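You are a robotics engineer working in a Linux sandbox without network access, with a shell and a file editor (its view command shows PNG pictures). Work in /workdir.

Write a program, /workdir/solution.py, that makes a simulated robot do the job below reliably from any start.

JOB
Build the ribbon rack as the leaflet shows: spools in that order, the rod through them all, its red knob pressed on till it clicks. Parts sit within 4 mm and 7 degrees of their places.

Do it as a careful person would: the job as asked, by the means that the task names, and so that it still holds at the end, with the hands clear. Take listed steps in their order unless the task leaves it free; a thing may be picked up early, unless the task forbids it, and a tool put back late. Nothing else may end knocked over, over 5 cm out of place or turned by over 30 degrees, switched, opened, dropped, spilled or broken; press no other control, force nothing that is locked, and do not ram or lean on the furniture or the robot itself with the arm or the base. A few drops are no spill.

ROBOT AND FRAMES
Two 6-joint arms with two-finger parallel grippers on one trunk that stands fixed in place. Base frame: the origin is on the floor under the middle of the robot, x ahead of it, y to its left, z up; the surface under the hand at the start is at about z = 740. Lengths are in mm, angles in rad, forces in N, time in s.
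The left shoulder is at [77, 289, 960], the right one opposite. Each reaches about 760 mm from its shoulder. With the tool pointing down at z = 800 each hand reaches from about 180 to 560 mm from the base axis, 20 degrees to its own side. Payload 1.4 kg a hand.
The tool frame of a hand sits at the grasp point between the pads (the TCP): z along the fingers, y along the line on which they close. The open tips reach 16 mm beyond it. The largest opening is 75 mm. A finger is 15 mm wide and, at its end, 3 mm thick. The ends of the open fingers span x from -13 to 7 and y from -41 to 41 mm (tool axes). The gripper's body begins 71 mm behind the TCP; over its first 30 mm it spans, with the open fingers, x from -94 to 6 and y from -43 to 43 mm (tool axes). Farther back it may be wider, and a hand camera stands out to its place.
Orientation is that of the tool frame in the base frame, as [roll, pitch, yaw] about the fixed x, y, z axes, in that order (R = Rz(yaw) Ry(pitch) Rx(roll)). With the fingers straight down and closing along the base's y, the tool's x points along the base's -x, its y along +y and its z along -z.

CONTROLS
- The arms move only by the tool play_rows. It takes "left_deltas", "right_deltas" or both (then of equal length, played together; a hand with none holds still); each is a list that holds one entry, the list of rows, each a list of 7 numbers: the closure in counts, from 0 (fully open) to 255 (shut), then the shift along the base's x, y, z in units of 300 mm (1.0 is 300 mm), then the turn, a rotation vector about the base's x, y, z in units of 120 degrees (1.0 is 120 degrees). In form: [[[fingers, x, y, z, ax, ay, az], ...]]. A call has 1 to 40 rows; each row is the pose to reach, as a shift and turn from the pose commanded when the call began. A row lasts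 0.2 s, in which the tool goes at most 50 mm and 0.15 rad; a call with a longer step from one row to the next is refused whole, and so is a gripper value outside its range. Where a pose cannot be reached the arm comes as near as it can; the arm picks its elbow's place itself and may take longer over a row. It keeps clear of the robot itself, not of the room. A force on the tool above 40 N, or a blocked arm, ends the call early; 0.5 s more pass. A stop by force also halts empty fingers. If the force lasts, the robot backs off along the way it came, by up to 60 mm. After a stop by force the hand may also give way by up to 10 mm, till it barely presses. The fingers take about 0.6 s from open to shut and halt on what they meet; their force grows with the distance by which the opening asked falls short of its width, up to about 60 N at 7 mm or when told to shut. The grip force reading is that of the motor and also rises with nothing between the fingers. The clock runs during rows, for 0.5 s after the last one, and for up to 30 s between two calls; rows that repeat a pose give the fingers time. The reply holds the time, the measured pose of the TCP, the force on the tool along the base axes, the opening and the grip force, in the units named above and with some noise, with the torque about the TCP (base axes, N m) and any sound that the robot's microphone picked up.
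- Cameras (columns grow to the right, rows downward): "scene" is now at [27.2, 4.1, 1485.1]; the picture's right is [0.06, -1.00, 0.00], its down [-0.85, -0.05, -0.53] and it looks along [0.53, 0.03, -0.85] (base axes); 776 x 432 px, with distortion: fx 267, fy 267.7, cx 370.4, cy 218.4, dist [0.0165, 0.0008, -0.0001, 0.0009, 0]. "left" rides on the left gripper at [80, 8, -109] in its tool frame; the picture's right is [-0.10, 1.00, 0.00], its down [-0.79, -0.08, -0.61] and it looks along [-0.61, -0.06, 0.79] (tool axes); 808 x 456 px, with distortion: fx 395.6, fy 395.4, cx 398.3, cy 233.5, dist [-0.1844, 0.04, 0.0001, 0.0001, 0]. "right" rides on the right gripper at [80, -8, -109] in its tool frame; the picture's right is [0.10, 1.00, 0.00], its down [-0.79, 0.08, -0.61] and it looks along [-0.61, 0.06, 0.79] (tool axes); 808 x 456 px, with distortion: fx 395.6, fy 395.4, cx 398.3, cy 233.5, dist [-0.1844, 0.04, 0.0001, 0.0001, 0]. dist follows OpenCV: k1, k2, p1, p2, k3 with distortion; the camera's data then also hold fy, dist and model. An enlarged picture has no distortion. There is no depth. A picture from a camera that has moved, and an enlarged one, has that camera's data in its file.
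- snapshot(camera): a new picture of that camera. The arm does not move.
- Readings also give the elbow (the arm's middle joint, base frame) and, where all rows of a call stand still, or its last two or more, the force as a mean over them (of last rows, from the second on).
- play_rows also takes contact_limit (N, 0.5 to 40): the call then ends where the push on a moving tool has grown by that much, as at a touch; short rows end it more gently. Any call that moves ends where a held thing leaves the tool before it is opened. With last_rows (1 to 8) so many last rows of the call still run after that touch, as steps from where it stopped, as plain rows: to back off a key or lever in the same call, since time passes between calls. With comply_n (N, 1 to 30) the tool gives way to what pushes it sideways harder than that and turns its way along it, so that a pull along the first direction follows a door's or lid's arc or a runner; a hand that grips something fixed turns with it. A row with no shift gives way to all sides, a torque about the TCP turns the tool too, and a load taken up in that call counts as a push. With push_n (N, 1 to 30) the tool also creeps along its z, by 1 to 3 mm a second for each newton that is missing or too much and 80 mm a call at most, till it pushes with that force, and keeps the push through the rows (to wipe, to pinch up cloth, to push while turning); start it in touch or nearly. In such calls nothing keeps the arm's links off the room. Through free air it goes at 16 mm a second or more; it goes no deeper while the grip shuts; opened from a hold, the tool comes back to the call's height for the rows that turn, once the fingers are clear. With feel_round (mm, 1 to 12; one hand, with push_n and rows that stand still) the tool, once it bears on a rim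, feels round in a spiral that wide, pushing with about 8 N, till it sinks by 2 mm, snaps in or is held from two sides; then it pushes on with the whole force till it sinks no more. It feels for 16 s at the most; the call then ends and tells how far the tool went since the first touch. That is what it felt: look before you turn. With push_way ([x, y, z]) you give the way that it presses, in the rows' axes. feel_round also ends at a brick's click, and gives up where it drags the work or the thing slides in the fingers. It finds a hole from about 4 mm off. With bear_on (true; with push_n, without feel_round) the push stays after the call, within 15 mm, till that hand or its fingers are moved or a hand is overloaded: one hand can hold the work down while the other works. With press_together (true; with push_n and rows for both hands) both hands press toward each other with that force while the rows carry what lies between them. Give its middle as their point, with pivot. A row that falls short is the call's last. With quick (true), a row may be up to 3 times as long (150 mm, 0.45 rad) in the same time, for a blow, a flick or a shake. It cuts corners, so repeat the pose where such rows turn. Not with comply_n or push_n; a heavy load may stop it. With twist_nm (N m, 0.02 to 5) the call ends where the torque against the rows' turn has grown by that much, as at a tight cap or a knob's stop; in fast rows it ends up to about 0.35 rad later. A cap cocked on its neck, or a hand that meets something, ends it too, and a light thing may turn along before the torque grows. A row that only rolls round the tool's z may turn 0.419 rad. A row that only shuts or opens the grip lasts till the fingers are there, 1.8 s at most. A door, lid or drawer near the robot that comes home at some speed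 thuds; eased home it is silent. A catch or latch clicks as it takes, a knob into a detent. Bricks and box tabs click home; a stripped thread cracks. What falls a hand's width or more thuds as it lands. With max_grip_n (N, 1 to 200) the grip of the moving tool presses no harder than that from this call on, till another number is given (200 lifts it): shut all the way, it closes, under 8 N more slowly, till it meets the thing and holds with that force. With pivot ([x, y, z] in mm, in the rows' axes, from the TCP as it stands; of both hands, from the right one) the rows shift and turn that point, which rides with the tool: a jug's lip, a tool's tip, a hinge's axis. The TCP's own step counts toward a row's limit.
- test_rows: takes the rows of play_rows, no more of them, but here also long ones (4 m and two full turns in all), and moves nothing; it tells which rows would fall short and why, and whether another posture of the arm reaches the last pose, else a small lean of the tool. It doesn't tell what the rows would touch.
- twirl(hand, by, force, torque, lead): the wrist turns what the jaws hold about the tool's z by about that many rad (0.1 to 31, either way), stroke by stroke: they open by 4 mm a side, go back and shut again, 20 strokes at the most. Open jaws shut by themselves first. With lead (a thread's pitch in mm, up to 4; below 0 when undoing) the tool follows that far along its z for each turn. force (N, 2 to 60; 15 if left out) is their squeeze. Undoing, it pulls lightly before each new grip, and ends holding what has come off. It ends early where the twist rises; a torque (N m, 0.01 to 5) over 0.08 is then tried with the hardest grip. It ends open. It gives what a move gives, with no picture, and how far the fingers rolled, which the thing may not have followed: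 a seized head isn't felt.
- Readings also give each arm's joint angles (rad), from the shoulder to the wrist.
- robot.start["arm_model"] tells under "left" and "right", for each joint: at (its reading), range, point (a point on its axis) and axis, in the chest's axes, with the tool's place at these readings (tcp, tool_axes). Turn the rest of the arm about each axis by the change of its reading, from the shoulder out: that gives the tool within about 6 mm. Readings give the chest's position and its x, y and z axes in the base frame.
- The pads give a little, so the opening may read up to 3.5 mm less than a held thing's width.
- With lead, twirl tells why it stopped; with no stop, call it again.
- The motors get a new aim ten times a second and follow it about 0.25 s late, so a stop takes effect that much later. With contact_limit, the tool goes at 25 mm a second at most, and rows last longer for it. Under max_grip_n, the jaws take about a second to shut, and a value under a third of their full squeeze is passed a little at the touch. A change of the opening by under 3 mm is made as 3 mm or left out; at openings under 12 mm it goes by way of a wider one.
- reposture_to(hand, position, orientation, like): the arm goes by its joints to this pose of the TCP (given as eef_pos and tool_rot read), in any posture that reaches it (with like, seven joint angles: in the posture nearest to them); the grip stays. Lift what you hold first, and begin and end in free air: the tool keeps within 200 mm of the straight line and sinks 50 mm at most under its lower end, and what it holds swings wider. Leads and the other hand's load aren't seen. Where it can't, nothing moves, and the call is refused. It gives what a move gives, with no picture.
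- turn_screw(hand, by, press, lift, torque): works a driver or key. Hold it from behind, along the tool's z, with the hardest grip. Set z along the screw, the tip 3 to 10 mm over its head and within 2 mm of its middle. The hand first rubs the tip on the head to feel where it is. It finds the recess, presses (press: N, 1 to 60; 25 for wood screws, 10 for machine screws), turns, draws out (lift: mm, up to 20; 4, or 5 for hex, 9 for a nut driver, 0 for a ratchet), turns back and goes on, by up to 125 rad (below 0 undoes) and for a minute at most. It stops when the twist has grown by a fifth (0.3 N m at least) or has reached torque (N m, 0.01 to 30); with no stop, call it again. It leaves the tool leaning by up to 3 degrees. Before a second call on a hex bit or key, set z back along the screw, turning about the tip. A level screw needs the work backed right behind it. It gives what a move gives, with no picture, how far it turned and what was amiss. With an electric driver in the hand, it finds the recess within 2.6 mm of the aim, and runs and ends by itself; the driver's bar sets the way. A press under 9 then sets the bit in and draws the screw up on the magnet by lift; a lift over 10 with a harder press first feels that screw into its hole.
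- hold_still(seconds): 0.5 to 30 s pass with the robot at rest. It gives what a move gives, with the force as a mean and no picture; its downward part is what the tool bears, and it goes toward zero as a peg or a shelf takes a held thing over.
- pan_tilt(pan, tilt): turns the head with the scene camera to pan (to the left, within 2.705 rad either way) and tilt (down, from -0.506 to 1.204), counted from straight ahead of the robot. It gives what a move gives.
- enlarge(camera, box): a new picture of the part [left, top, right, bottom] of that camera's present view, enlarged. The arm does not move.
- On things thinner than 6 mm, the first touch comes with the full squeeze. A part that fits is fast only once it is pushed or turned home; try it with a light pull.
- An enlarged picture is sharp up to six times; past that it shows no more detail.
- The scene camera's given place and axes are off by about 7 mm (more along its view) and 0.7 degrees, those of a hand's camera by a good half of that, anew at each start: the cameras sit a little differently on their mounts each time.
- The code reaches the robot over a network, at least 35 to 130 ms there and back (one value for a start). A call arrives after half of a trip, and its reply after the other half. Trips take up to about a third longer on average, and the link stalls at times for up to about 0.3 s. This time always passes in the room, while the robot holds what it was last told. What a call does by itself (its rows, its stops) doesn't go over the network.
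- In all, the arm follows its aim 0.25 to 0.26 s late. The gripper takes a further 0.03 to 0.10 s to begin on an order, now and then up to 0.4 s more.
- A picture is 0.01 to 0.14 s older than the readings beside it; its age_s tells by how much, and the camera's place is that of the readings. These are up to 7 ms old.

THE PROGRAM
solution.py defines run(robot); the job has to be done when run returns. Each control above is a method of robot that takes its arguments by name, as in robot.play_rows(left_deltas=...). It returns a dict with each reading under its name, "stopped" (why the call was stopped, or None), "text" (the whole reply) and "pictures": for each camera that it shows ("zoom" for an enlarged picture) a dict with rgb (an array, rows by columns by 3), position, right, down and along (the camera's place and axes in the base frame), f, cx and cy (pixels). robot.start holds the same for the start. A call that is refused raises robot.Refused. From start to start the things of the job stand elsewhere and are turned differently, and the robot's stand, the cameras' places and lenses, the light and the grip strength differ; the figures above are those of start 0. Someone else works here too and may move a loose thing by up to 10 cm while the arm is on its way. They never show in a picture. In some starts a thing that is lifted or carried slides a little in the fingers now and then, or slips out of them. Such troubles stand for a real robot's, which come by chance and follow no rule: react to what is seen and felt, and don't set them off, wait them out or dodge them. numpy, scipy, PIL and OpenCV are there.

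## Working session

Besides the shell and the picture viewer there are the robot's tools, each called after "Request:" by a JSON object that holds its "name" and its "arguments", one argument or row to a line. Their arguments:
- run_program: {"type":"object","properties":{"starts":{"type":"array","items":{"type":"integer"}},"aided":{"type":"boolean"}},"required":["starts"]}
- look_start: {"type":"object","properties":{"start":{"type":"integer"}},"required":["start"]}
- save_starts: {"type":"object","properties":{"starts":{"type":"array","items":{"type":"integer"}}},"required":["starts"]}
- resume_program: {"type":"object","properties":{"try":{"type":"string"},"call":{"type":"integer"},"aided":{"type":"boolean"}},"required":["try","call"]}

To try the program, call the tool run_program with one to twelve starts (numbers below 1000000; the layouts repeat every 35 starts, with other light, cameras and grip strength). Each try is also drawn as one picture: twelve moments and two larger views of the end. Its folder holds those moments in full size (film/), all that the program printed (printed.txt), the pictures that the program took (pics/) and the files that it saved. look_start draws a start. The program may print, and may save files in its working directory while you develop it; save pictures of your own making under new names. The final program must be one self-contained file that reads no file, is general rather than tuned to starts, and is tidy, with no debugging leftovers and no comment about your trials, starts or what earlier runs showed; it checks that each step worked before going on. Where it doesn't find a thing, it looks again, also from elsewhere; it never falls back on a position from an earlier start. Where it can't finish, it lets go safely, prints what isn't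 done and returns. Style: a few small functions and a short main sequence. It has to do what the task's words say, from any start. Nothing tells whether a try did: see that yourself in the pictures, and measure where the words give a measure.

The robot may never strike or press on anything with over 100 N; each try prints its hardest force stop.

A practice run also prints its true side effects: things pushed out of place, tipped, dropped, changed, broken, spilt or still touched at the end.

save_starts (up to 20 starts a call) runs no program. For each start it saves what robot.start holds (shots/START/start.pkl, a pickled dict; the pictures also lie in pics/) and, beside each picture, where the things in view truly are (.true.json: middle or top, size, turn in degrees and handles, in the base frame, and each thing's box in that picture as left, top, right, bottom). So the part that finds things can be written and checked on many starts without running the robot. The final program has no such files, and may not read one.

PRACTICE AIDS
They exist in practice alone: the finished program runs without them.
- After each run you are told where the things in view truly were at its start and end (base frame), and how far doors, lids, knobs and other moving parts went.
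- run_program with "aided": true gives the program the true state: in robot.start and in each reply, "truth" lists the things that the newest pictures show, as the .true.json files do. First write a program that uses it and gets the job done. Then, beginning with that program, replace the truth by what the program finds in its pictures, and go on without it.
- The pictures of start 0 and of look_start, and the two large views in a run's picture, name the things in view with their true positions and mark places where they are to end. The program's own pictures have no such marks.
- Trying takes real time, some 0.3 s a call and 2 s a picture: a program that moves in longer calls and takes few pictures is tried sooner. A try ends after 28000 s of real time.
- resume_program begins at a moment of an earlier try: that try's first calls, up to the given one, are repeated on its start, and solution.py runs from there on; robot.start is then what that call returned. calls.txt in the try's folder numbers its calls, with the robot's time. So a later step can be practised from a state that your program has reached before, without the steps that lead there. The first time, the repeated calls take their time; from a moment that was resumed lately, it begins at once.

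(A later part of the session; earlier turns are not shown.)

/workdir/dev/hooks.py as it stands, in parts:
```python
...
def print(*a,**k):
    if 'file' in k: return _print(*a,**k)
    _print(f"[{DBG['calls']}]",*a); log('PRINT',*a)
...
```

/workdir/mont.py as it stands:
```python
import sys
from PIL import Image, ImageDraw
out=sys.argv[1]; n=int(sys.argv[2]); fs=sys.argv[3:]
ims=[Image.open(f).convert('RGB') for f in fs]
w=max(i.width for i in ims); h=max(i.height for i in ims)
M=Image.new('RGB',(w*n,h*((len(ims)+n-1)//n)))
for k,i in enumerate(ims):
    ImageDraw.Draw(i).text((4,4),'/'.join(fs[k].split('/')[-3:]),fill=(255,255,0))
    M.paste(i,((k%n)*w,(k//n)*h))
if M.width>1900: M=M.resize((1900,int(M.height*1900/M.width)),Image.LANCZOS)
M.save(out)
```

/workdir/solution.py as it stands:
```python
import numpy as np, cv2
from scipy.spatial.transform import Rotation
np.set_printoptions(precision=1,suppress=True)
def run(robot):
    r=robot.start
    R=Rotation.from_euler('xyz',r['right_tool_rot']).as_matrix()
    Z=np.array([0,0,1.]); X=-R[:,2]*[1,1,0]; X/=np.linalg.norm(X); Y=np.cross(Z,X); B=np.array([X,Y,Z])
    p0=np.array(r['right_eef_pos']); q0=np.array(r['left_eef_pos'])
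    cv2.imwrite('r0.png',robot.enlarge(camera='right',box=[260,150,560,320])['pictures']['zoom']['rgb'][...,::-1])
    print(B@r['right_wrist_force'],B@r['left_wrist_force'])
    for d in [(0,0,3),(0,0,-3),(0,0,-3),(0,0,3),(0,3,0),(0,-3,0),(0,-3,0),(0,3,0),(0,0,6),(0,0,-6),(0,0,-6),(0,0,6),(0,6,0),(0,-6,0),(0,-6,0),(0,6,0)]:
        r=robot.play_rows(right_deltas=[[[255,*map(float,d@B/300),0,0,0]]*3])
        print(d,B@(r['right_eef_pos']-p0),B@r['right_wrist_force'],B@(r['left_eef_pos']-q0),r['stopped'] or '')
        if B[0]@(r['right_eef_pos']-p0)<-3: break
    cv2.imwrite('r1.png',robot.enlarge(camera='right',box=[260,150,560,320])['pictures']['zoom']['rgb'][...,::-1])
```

Request:
{"name": "resume_program", "arguments": {
  "try": "029_start32",
  "call": 436
}}

```text
start 32: the program ran to its end; ended at 500 s after 5 calls; force stops 0; side effects: rr rod is still touched; rr knob is still touched; picture: runs/032_start32/film.png
truly, at the start (base frame, mm): ribbon rack base middle [387.0, 48.0, 759.0], turned 107.0 degrees; red ribbon spool middle [407.0, 253.0, 773.0], turned -1.0 degrees; yellow ribbon spool middle [279.0, 356.0, 773.0], turned -1.0 degrees; teal ribbon spool middle [409.0, 353.0, 773.0], turned -1.0 degrees; purple ribbon spool middle [277.0, 256.0, 773.0], turned -1.0 degrees; white rack end middle [459.0, -230.0, 781.0], turned -106.0 degrees; white rack end middle [443.0, -288.0, 781.0], turned -106.0 degrees; wooden ribbon rod middle [310.0, -246.0, 760.0], turned -102.0 degrees; red end knob middle [379.0, -332.0, 754.0], turned -106.0 degrees; ribbon spool tray middle [343.0, 304.0, 749.0], turned -91.0 degrees; ribbon rod tray middle [377.0, -264.0, 748.0], turned -106.0 degrees; iron type holder middle [590.0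, 290.0, 750.0], turned -90.0 degrees; roller handle middle [590.0, -211.0, 765.0], turned -90.0 degrees
truly, at the end (base frame, mm): ribbon rack base middle [418.0, 1.0, 759.0], turned -80.0 degrees; red ribbon spool middle [411.0, 42.0, 787.0], turned 10.0 degrees; yellow ribbon spool middle [416.0, 15.0, 787.0], turned 10.0 degrees; teal ribbon spool middle [421.0, -13.0, 787.0], turned 10.0 degrees; purple ribbon spool middle [426.0, -40.0, 787.0], turned 10.0 degrees; white rack end middle [429.0, -57.0, 781.0], turned -80.0 degrees; white rack end middle [408.0, 60.0, 781.0], turned -80.0 degrees; wooden ribbon rod middle [418.0, 4.0, 787.0], turned -170.0 degrees; red end knob middle [433.0, -76.0, 787.0], turned -170.0 degrees; ribbon rod tray middle [377.0, -264.0, 748.0], turned -106.0 degrees; roller handle middle [590.0, -211.0, 765.0], turned -90.0 degrees; ribbon spool tray middle [342.0, 304.0, 749.0], turned -91.0 degrees; iron type holder middle [590.0, 290.0, 750.0], turned -90.0 degrees; ribbon rack leaflet middle [807.0, 26.0, 873.0], turned -100.0 degrees
[ 5.8 -0.   1.8] [-2.6 -0.1  2.8]
(0, 0, 3) [-2.3 -0.1  1.2] [ 1.1  1.  -0.6] [ 0.2 -0.   0.2] 
(0, 0, -3) [-2.9  0.3  0.2] [ 0.5 -2.5  1.8] [0.1 0.1 0.1] 
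(0, 0, -3) [-3.5  0.4 -0.2] [ 0.7 -2.   3.4] [0.  0.2 0.1]
```

```bash
cd /workdir && python3 mont.py /tmp/a.png 3 runs/030_start15/r0.png runs/031_start28/r0.png runs/032_start32/r0.png runs/029_start15/looks/23{5,6,8}.jpg runs/029_start28/looks/2{29,30,32}.jpg
```

```text
(no output)
```

View /tmp/a.png

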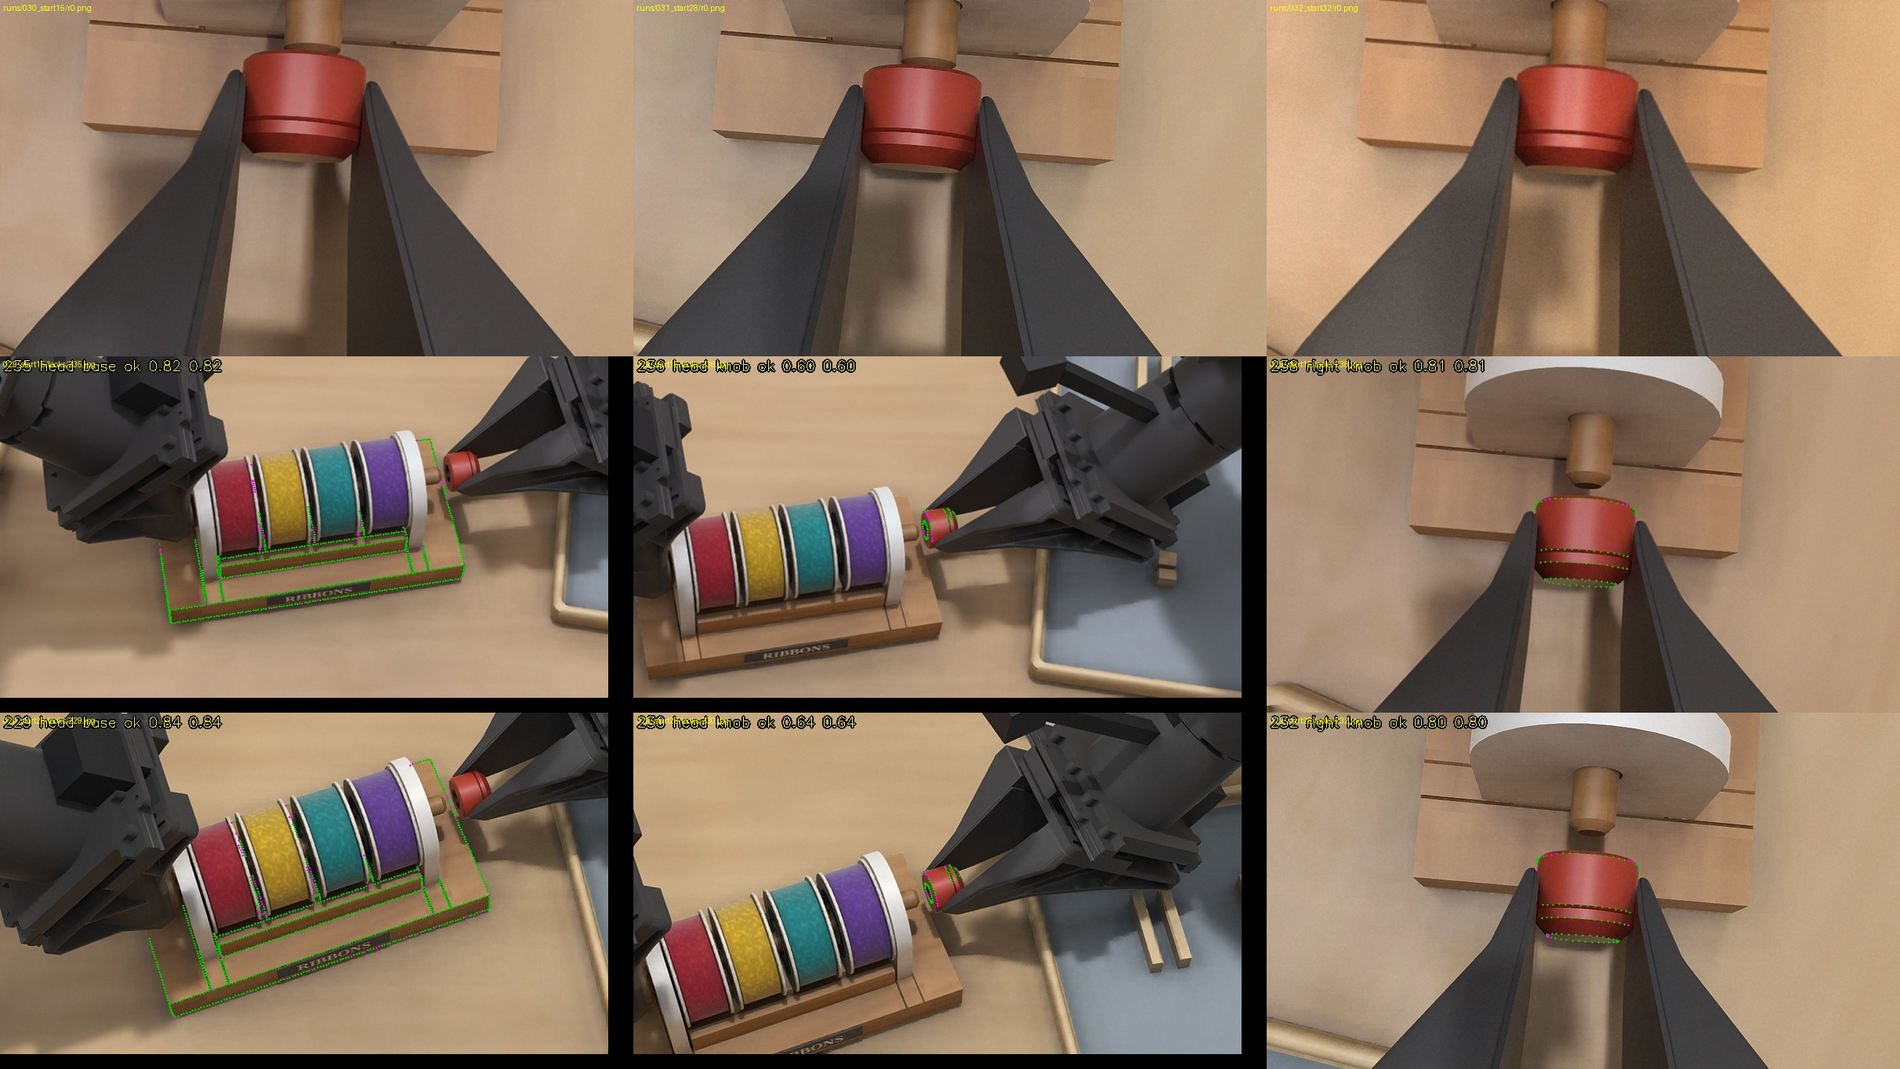

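```bash
cd /workdir && for d in runs/02[579]_start*; do f=$d/log.txt; grep -q squeeze $f || continue; n=$(grep -n -m1 squeeze $f | cut -d: -f1); m=$(head -$n $f | grep -n "grip left" | tail -1 | cut -d: -f1); echo "$(basename $d) $(sed -n "$m,${n}p" $f | grep -E "head knob|right base|right knob" | head -3 | sed -E 's/.*look [0-9]+ //; s/ok //; s/ [-0-9.]+ \[/ [/' | awk '{gsub(/\[ /,"["); print $1,$2,$3,$4,$5,$6}' | tr '\n' '|') $(sed -n "${n}p" $f | awk -F'[][]' '{split($8,a," "); print a[2]}')"; done
```

```text
025_start1 head knob 0.62 [2. -1. 2.4|right base 0.89 [0.1 0.3 -1.2|right knob 0.87 [-0.3 -0.3 0.4| 12.5
025_start2 head knob 0.75 [2.3 -3.4 1.5|right base 0.84 [-0. 0.8 -0.|right knob 0.77 [-0.3 0.2 0.9| 8.4
025_start3 head knob 0.66 [3.5 -3.3 3.|right base 0.86 [0.7 0.7 0.9|right knob 0.81 [-0.1 0.3 0.6| 4.6
025_start5 head knob 0.57 [3.5 -4.1 3.7|right base 0.80 [-1.7 1.4 0.2|right knob 0.76 [-0.3 0.2 0.6| 5.2
025_start6 head knob 0.56 [5.4 -3.8 4.9|right base 0.85 [1. 1. -3.7|right knob 0.86 [0.5 0.2 0.| 8.9
025_start7 head knob 0.64 [4.5 -2.5 3.9|right base 0.81 [-0.3 -0.2 -1.|right knob 0.71 [-0.9 0.5 1.8| 6.
027_start13 head knob 0.57 [3.8 -4.1 3.|right base 0.86 [-2. 1.2 0.3|right knob 0.76 [-0.5 0.2 0.9| 10.7
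027_start14 head knob 0.61 [3.2 -1.8 3.3|right base 0.82 [0.2 0.3 -2.8|right knob 0.81 [-0.2 -0.1 0.5| 6.7
027_start3 head knob 0.66 [4.2 -2.8 3.9|right base 0.88 [-0.2 1. 0.4|right knob 0.81 [0. 0.3 0.4| 4.4
027_start9 head knob 0.66 [3.8 -1.6 3.6|right base 0.82 [0.2 0.5 -1.5|right knob 0.70 [0.2 0.3 0.3| 10.2
029_start15 head knob 0.62 [2.4 -3. 2.7|right base 0.86 [-1.8 1.2 -0.3|right knob 0.78 [0.3 -0.2 -0.1| 3.5
029_start16 head knob 0.64 [3.4 -1.8 3.2|right base 0.81 [-1.1 -0.8 -3.1|right knob 0.75 [-0.9 0.1 1.1| 11.2
029_start18 head knob 0.61 [4.3 -0.8 3.9|right base 0.78 [0.7 0.3 -0.8|right knob 0.72 [-0.1 -0.1 0.| 4.4
029_start21 head knob 0.62 [4.2 -0.8 3.3|right base 0.83 [0.3 1.1 1.8|right knob 0.75 [-0.1 -0.3 0.1| 5.5
029_start23 head knob 0.69 [1.8 -1.3 1.5|right base 0.83 [0.5 0.4 -0.|right knob 0.78 [0.6 0.1 -0.4| 10.8
029_start25 head knob 0.66 [4.1 -2.6 2.9|right base 0.81 [-1.4 1.4 -0.5|right knob 0.79 [0.3 0.3 0.5| 9.4
029_start26 head knob 0.64 [3.8 0.4 5.4|right base 0.84 [2. 0.5 -1.2|right knob 0.76 [0.4 -0.2 -0.1| 10.9
029_start28 head knob 0.65 [2.7 -3.3 2.4|right base 0.84 [-1. 0.1 -0.8|right knob 0.77 [-0.1 0.1 0.7| 2.
029_start29 head knob 0.70 [3.1 -0.6 2.8|right base 0.86 [-1.5 -1.3 -2.4|right knob 0.76 [-0. 0.1 0.7| 10.6
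029_start31 head knob 0.61 [3.2 -0.7 3.8|right base 0.80 [-0.2 0.6 -1.1|right knob 0.79 [-0.3 -0.5 0.1| 6.1
029_start32 head knob 0.58 [3.4 -1.7 3.1|right base 0.74 [-1.9 0.5 1.5|right knob 0.70 [-0.8 -0. 0.8| 6.3
```

```bash
cd /workdir && sed -n '/>> set_base/,$p' runs/029_start27/log.txt | head -32 | cut -c1-330; echo; grep -B6 -A1 "PRINT Trouble" runs/029_start26/log.txt | cut -c1-150;  for s in 25 31 18; do echo == $s; grep -B5 -A14 "PRINT Trouble" runs/029_start$s/log.txt | grep -vE "tint|spool|call" | cut -c1-120; done; grep label_votes runs/029_start29/log.txt | awk '{printf "%s ",$NF}'
```

```text
[39 47s] >> set_base
[40 47s]   = work_place (array([420., -28., 742.]), -90)
[40 47s]   = choose ('left', 2.34, 'z', array([  1.,   2., -10.]), 'yaw', 60)
[40 47s]   = choose ('left', 2.38, 'z', array([  1.,   2., -10.]), 'yaw', 60)
[40 47s]   = choose ('left', 2.15, 'z', array([ -0.,   0., -10.]), 'yaw', 60)
[40 47s]   = choose ('right', inf, 'z', array([ -0.,   0., -10.]), 'yaw', 60)
[40 47s]   = choose ('right', 0.77, 'z', array([ 2.,  3., -9.]), 'yaw', 60)
[40 47s]   = choose ('right', inf, 'z', array([ -0.,   0., -10.]), 'yaw', 60)
[40 47s] >> fetch left base  57.5 75
[44 54s]  look 19 left base ok 0.77 0.47 [ 4.3 -3.4  7.2  0.1 -0.5 -0.5]
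[46 56s]  look 20 left base ok 0.62 0.62 [-20.4  13.  -20.8   2.5   4.    0.1]
[47 59s]    SHORT left [ -3.1   3.9 -23.2   1.7   1.4   0.1] left joints allow a turn about the tool's z of: [0.349, -0.349]
[47 59s] PRINT Trouble: the left arm did not get through.
[47 59s] >> recover
[48 60s]    call {'contact_limit': 40} F [[-2.4, 2.6, 23.5]]
[49 61s]    call {'contact_limit': 40} F [[-0.6, -0.5, -0.4]]
[49 61s] PRINT Trouble: row 4 steps farther than a row can; nothing moved.
[49 61s] >> recover
[50 62s]    call {'contact_limit': 40} F [[-1.1, 1.5, 16.0]]
[51 63s]    call {'contact_limit': 40} F [[-0.6, 1.1, -0.2]]
[51 63s] PRINT Trouble: row 3 steps farther than a row can; nothing moved.
[51 63s] >> recover
[52 64s]    call {'contact_limit': 40} F [[-0.5, 1.2, 16.3]]
[53 65s]    call {'contact_limit': 40} F [[-0.7, 0.7, -0.2]]
[53 65s] PRINT Trouble: row 4 steps farther than a row can; nothing moved.
[53 65s] PRINT Not done: set the base, first end, second end, spool 1, spool 2, spool 3, spool 4, rod, knob, last look.
[53 65s] PRINT VERDICT BAD [260.9 350.9 311.5 233.4 333.8 444.8 201.3 260.7]
[53 65s] offsets left [ 1.4 -4.   2.4 -7.8 -0.1 -2.5]
[53 65s] offsets right [ 0.8  0.6 -0.8 -0.5  2.9  2.4]
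[53 65s] base [490.9  19.3 759.1] 60
[53 65s] red spool [491.5 248.1 768.6] 94
[53 65s] yellow spool [354.9 340.4 765.9] 94

[404 477s]  look 192 left rod ok 0.78 0.78 [-0. -0. -0. -0. -0.  0.]
[406 479s]  look 193 left base ok 0.80 0.35 [-0.4 -1.7  0.4 -0.1 -0.  -0.3]
[407 479s]  look 194 left rod ok 0.76 0.76 [ 0.  -0.1  0.   0.   0.   0. ]
[409 481s]  look 195 left base ok 0.81 0.46 [ 0.3  0.1 -0.1  0.  -0.   0.1]
[410 481s]  look 196 left rod ok 0.79 0.79 [-0.  -0.1 -0.  -0.  -0.   0. ]
[413 486s]    grip left 20.5
[413 486s] PRINT Trouble: row 22 steps farther than a row can; nothing moved.
[413 486s] >> recover
== 25
[115 129s]  look 52 left end ok 0.88 0.26 [ 0.2  0.5  0.  -0.9  0.2  0.1]
[115 129s] >> fit_end -1
[116 134s]   = choose ('right', 0.88, 'z', array([  3.,   0., -10.]), 'yaw', 2)
[116 134s] >> fetch right end  8 36
[120 139s]  look 53 right end FAIL 0.21 0.20 [ 3.   7.5  1.3 -0.3 -1.8  0.4]
[120 139s] PRINT Trouble: the end is not where it was expected.
[120 139s] >> recover
[125 145s]  look 54 head base ok 0.79 0.79 [ 9.1 -8.5  0.2 -0.  -0.  -0.6]
[130 145s]  look 59 head end FAIL 0.26 0.25 [12.2 31.8  0.2 -2.1 -4.3 -1. ]
[131 145s]  look 60 head end ok 0.78 0.69 [-13.    9.5  -1.7   0.1  -0.5   3.9]
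== 31
[132 151s]  look 55 left end ok 0.78 0.24 [ 0.1  0.4 -0.1 -0.7 -0.   0.1]
[132 151s] >> fit_end -1
[133 156s]   = choose ('right', 1.37, 'z', array([ 6.,  1., -8.]), 'yaw', 7)
[133 156s] >> fetch right end  8 36
[137 160s]  look 56 right end FAIL 0.22 0.18 [-5.9  3.8 -4.2 -0.1  0.4  0.7]
[137 160s] PRINT Trouble: the end is not where it was expected.
[137 160s] >> recover
[142 167s]  look 57 head base ok 0.76 0.76 [10.1 -5.1  0.2 -0.   0.   3.1]
[147 167s]  look 62 head end ok 0.78 0.78 [-12.5   5.7  -0.9  -0.4  -2.5  -2.2]
[148 167s]  look 63 head rod ok 0.77 0.56 [  2.4 -10.6   1.1  -0.2  -0.   -0.7]
== 18
[43 48s]   = choose ('right', inf, 'z', array([ -0.,   0., -10.]), 'yaw', -76)
[43 48s]   = choose ('right', 1.34, 'z', array([-1.,  5., -9.]), 'yaw', 104)
[43 48s] >> fetch left base  57.5 75
[47 56s]  look 21 left base ok 0.70 0.37 [-0.9 -0.3  3.5 -0.  -0.1 -0.1]
[49 58s]  look 22 left base FAIL 0.06 0.06 [-9.8  3.2 -4.7  1.1  1.3  0.6]
[49 58s] PRINT Trouble: the base is not where it was expected.
[49 58s] >> recover
[54 66s]  look 23 head base ok 0.76 0.76 [ 4.9 -2.3  0.5  0.  -0.   2.8]
[59 66s]  look 28 head end ok 0.79 0.79 [-8.7  5.8 -0.5 -0.3 -1.9 -3.4]
[60 66s]  look 29 head end FAIL 0.33 0.30 [46.5 24.6 -0.5 -2.5 -2.   2.8]
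0.0 0.0 0.0 0.0 0.006 -0.028 -0.015 0.0 -0.042 0.0 0.0 -0.067 -0.031 -0.012 
```

```bash
cd /workdir && python3 mont.py /tmp/a.png 3 runs/029_start27/looks/0{19,20}.jpg runs/029_start25/looks/053.jpg runs/029_start31/looks/056.jpg runs/029_start18/looks/0{21,22}.jpg runs/029_start29/looks/01{4,6,7}.jpg; grep -E "look (1[0-9]) |label" runs/029_start29/log.txt | head -20 | cut -c1-100; grep -E "look .* end " runs/029_start25/log.txt | head -3;  grep -E "look .* end " runs/029_start31/log.txt | head -3
```

```text
[17 4s]  look 10 head rod FAIL 0.14 0.14 [58.3  8.1  0.5 -0.7  2.9  2.4]
[18 4s]  look 11 head rod FAIL 0.48 0.34 [52.9 25.1  2.9  0.1 -0.   0. ]
[19 4s]  look 12 head rod FAIL 0.37 0.35 [57.1  6.6 -0.3  1.4  0.2  2.5]
[20 4s]  look 13 head rod FAIL 0.33 0.32 [  2.5 -30.7  -7.4   1.1  -0.1  -3.5]
[21 4s]  look 14 head rod ok 0.84 0.84 [-4.   4.4 -0.5 -0.2 -0.   1.4]
[22 4s]  look 15 head knob ok 0.80 0.64 [-7.3 14.9 -2.6  0.8  0.9  0. ]
[22 4s]   = label_votes 0.0
[24 17s]  look 16 right base ok 0.75 0.30 [ 6.8 14.7 15.5  6.  -1.8 -2.1]
[24 17s]   = label_votes 0.0
[26 20s]  look 17 right base ok 0.76 0.35 [-3.5  4.3 -0.5  0.4  0.3  0.5]
[26 20s]   = label_votes 0.0
[28 23s]  look 18 right base ok 0.77 0.20 [ 4.9 -3.8  2.9 -0.3 -0.3 -0.5]
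[28 23s]   = label_votes 0.0
[31 32s]  look 19 left base ok 0.76 0.76 [17.7 -9.4  7.4 -3.1 -0.1  3.3]
[32 32s]   = label_votes 0.006
[35 35s]   = label_votes -0.028
[38 39s]   = label_votes -0.015
[39 44s] PRINT Trouble: the label is not to be made out.
[52 46s]   = label_votes 0.0
[55 57s]   = label_votes -0.042
[14 9s]  look 6 head end FAIL 0.30 0.29 [ 7.2  2.2  5.2 -1.9 -1.4 -1.7]
[15 9s]  look 7 head end ok 0.76 0.70 [-22.8 -31.5   2.1   0.9   2.3  -7.2]
[16 9s]  look 8 head end FAIL 0.31 0.31 [17.5  0.3 -1.9  2.3 -1.2  8.1]
[14 6s]  look 6 head end ok 0.88 0.88 [-20.1  10.6   0.3  -0.1  -0.6  -1.7]
[15 6s]  look 7 head end ok 0.87 0.34 [-19.5  10.3   0.2  -0.1  -0.6  -1.7]
[89 116s]  look 31 right end ok 0.78 0.42 [-0.1 -3.7 -0.9 -0.   0.1 -0. ]
```

View /tmp/a.png

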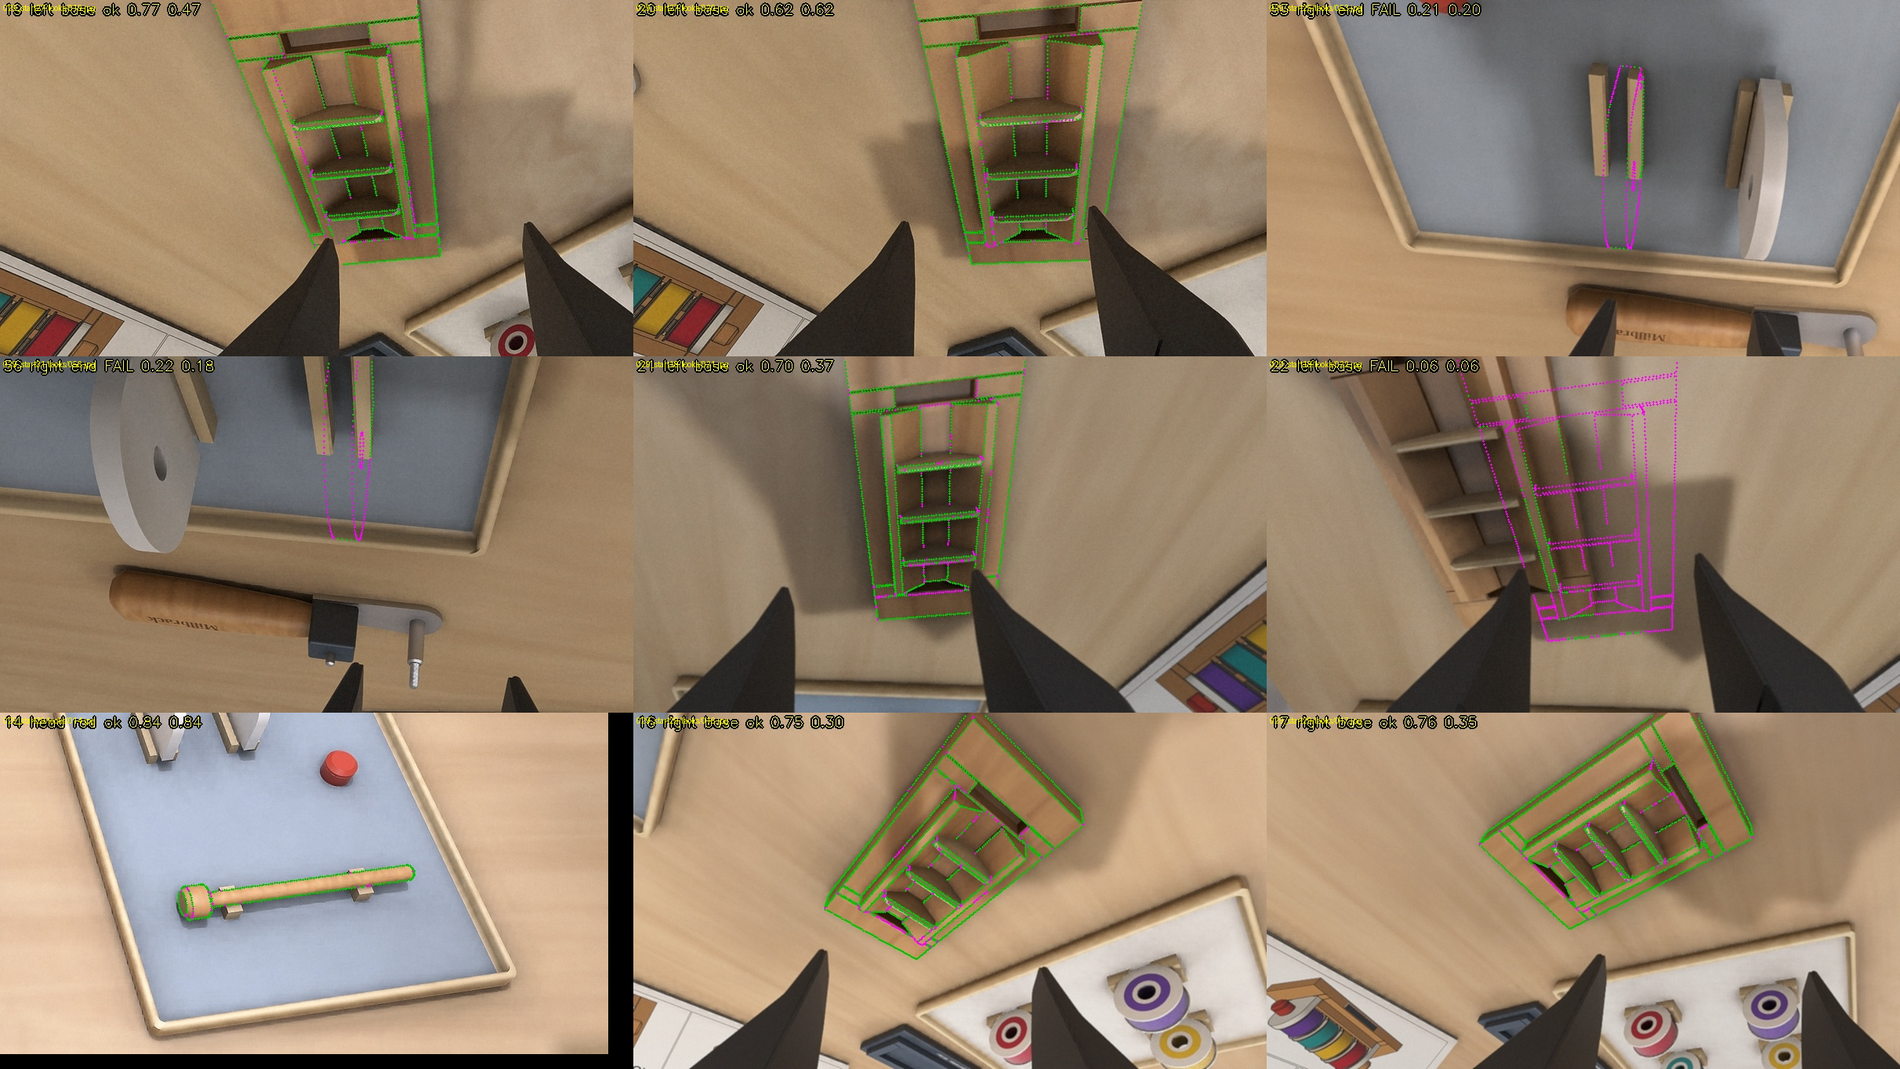

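```bash
cd /workdir && cat > /tmp/e.py <<'E'
import numpy as np, cv2
def run(robot):
    r=robot.start
    print(r['text'])
    for k in range(3):
        r=robot.hold_still(seconds=.5); print(r['left_eef_pos'],r['left_tool_rot'],r['left_joint angles'],r['left_wrist_force'])
    cv2.imwrite('s.png',robot.enlarge(camera='scene',box=[240,60,540,240])['pictures']['zoom']['rgb'][...,::-1])
E
cp /tmp/e.py solution.py; sed -n 40,48p runs/029_start27/calls.txt; ls runs/029_start27/pics | tail -8; python3 -c "
import pickle,glob
s=pickle.load(open(sorted(glob.glob('shots/*/start.pkl'))[0],'rb')); print(s['arm_model']['left'])"
```

```text
40 47.1 s enlarge
41 48.5 s play_rows
42 49.5 s hold_still
43 54.3 s play_rows
44 54.4 s enlarge
45 56.1 s play_rows
46 56.2 s enlarge
47 59.0 s play_rows
48 60.2 s play_rows
047_zoom.json
047_zoom.png
052_zoom.json
052_zoom.png
054_zoom.json
054_zoom.png
067_scene.json
067_scene.png
{'at': [0.58067, 0.34453, 0.0, 1.47969, 1.31493, 1.57341, 0.57962], 'range': [[-2.58309, 3.01942], [-1.53589, 2.05949], [0.0, 0.0], [0.03491, 3.05433], [-1.53589, 1.53589], [0.03491, 3.10669], [-2.05949, 2.05949]], 'point': [[60.0, 300.0, -40.9], [76.7, 289.0, 0.0], [76.7, 289.0, 0.0], [151.3, 240.1, 248.5], [362.1, 101.7, 245.2], [395.3, 80.0, 171.3], [362.4, 101.7, 135.9]], 'axis': [[0.0, 0.0, -1.0], [0.5486, 0.8361, 0.0], [0.0, 0.0, 0.0], [0.5486, 0.8361, 0.0], [0.5486, 0.8361, 0.0], [0.8361, -0.5486, 0.0024], [-0.0035, -0.0009, 1.0]], 'slides': [False, False, False, False, False, False, False], 'tcp': [318.9, 101.9, 4.7], 'tool_axes': [[-1.0, 0.001, -0.0035], [0.001, 1.0, 0.0009], [0.0035, 0.0009, -1.0]]}
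```

Request:
{"name": "resume_program", "arguments": {
  "try": "029_start27",
  "call": 45
}}

```text
start 27: the program ran to its end; ended at 59 s after 4 calls; force stops 0; side effects: none; picture: runs/033_start27/film.png
truly, at the start (base frame, mm): ribbon rack base middle [481.0, 24.0, 759.0], turned 60.0 degrees; red ribbon spool middle [480.0, 247.0, 773.0], turned 4.0 degrees; yellow ribbon spool middle [343.0, 337.0, 773.0], turned 4.0 degrees; teal ribbon spool middle [472.0, 347.0, 773.0], turned 4.0 degrees; purple ribbon spool middle [350.0, 237.0, 773.0], turned 4.0 degrees; white rack end middle [475.0, -227.0, 781.0], turned -93.0 degrees; white rack end middle [472.0, -287.0, 781.0], turned -93.0 degrees; wooden ribbon rod middle [333.0, -275.0, 760.0], turned -89.0 degrees; red end knob middle [420.0, -344.0, 754.0], turned -93.0 degrees; ribbon rod tray middle [403.0, -278.0, 748.0], turned -93.0 degrees; ribbon spool tray middle [411.0, 292.0, 749.0], turned -86.0 degrees; roller handle middle [640.0, -211.0, 765.0], turned -90.0 degrees; iron type holder middle [640.0, 290.0, 750.0], turned -90.0 degrees
truly, at the end (base frame, mm): ribbon rack base middle [481.0, 24.0, 759.0], turned 60.0 degrees; red ribbon spool middle [480.0, 247.0, 773.0], turned 4.0 degrees; yellow ribbon spool middle [343.0, 337.0, 773.0], turned 4.0 degrees; teal ribbon spool middle [472.0, 347.0, 773.0], turned 4.0 degrees; purple ribbon spool middle [350.0, 237.0, 773.0], turned 4.0 degrees; white rack end middle [475.0, -227.0, 781.0], turned -93.0 degrees; white rack end middle [472.0, -287.0, 781.0], turned -93.0 degrees; wooden ribbon rod middle [333.0, -275.0, 760.0], turned -89.0 degrees; red end knob middle [420.0, -344.0, 754.0], turned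 -93.0 degrees; ribbon spool tray middle [411.0, 292.0, 749.0], turned -86.0 degrees; roller handle middle [640.0, -211.0, 765.0], turned -90.0 degrees; ribbon rod tray middle [403.0, -278.0, 748.0], turned -93.0 degrees; iron type holder middle [640.0, 290.0, 750.0], turned -90.0 degrees; ribbon rack leaflet middle [841.0, 65.0, 873.0], turned -87.0 degrees
time: 56.1
left_eef_pos: [481.9, 35.2, 803.4]
left_tool_rot: [3.04, 0.181, -2.047]
left_wrist_force: [5.6, -4.0, -0.7]
left_moment: [0.04, 0.01, -0.03]
left_gripper_width: 74.9
left_grip_force: 0.0
left_joint angles: [0.532, 1.244, 0.0, 0.555, 1.454, 1.745, 1.644]
left_elbow: [293.0, 162.9, 1045.0]
right_eef_pos: [249.2, -488.5, 988.8]
right_tool_rot: [3.096, 0.012, 2.804]
right_wrist_force: [-0.7, 0.3, 0.5]
right_moment: [0.0, -0.04, -0.04]
right_gripper_width: 74.9
right_grip_force: 0.1
right_joint angles: [-0.747, 0.141, 0.0, 1.639, 1.37, 1.524, -0.41]
right_elbow: [102.0, -338.9, 1221.0]
left joints allow a turn about the tool's z of: [0.175, -0.349]
chest position: [-0.1, -0.1, 959.9]
chest axes: [[1.0, 0.0, 0.0], [0.0, 1.0, 0.0], [0.0, 0.0, 1.0]]
head pan, tilt: [0.002, 1.002]
[485.9, 32.8, 808.9] [3.067, 0.18, -2.044] [0.531, 1.222, 0.0, 0.578, 1.429, 1.745, 1.644] [3.2, -1.6, 0.3]
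[485.8, 32.9, 808.9] [3.067, 0.18, -2.044] [0.531, 1.222, 0.0, 0.578, 1.429, 1.745, 1.644] [3.0, -1.9, 0.6]
[485.8, 32.9, 808.8] [3.067, 0.18, -2.044] [0.531, 1.222, 0.0, 0.578, 1.429, 1.745, 1.644] [1.5, -1.0, 0.6]
```

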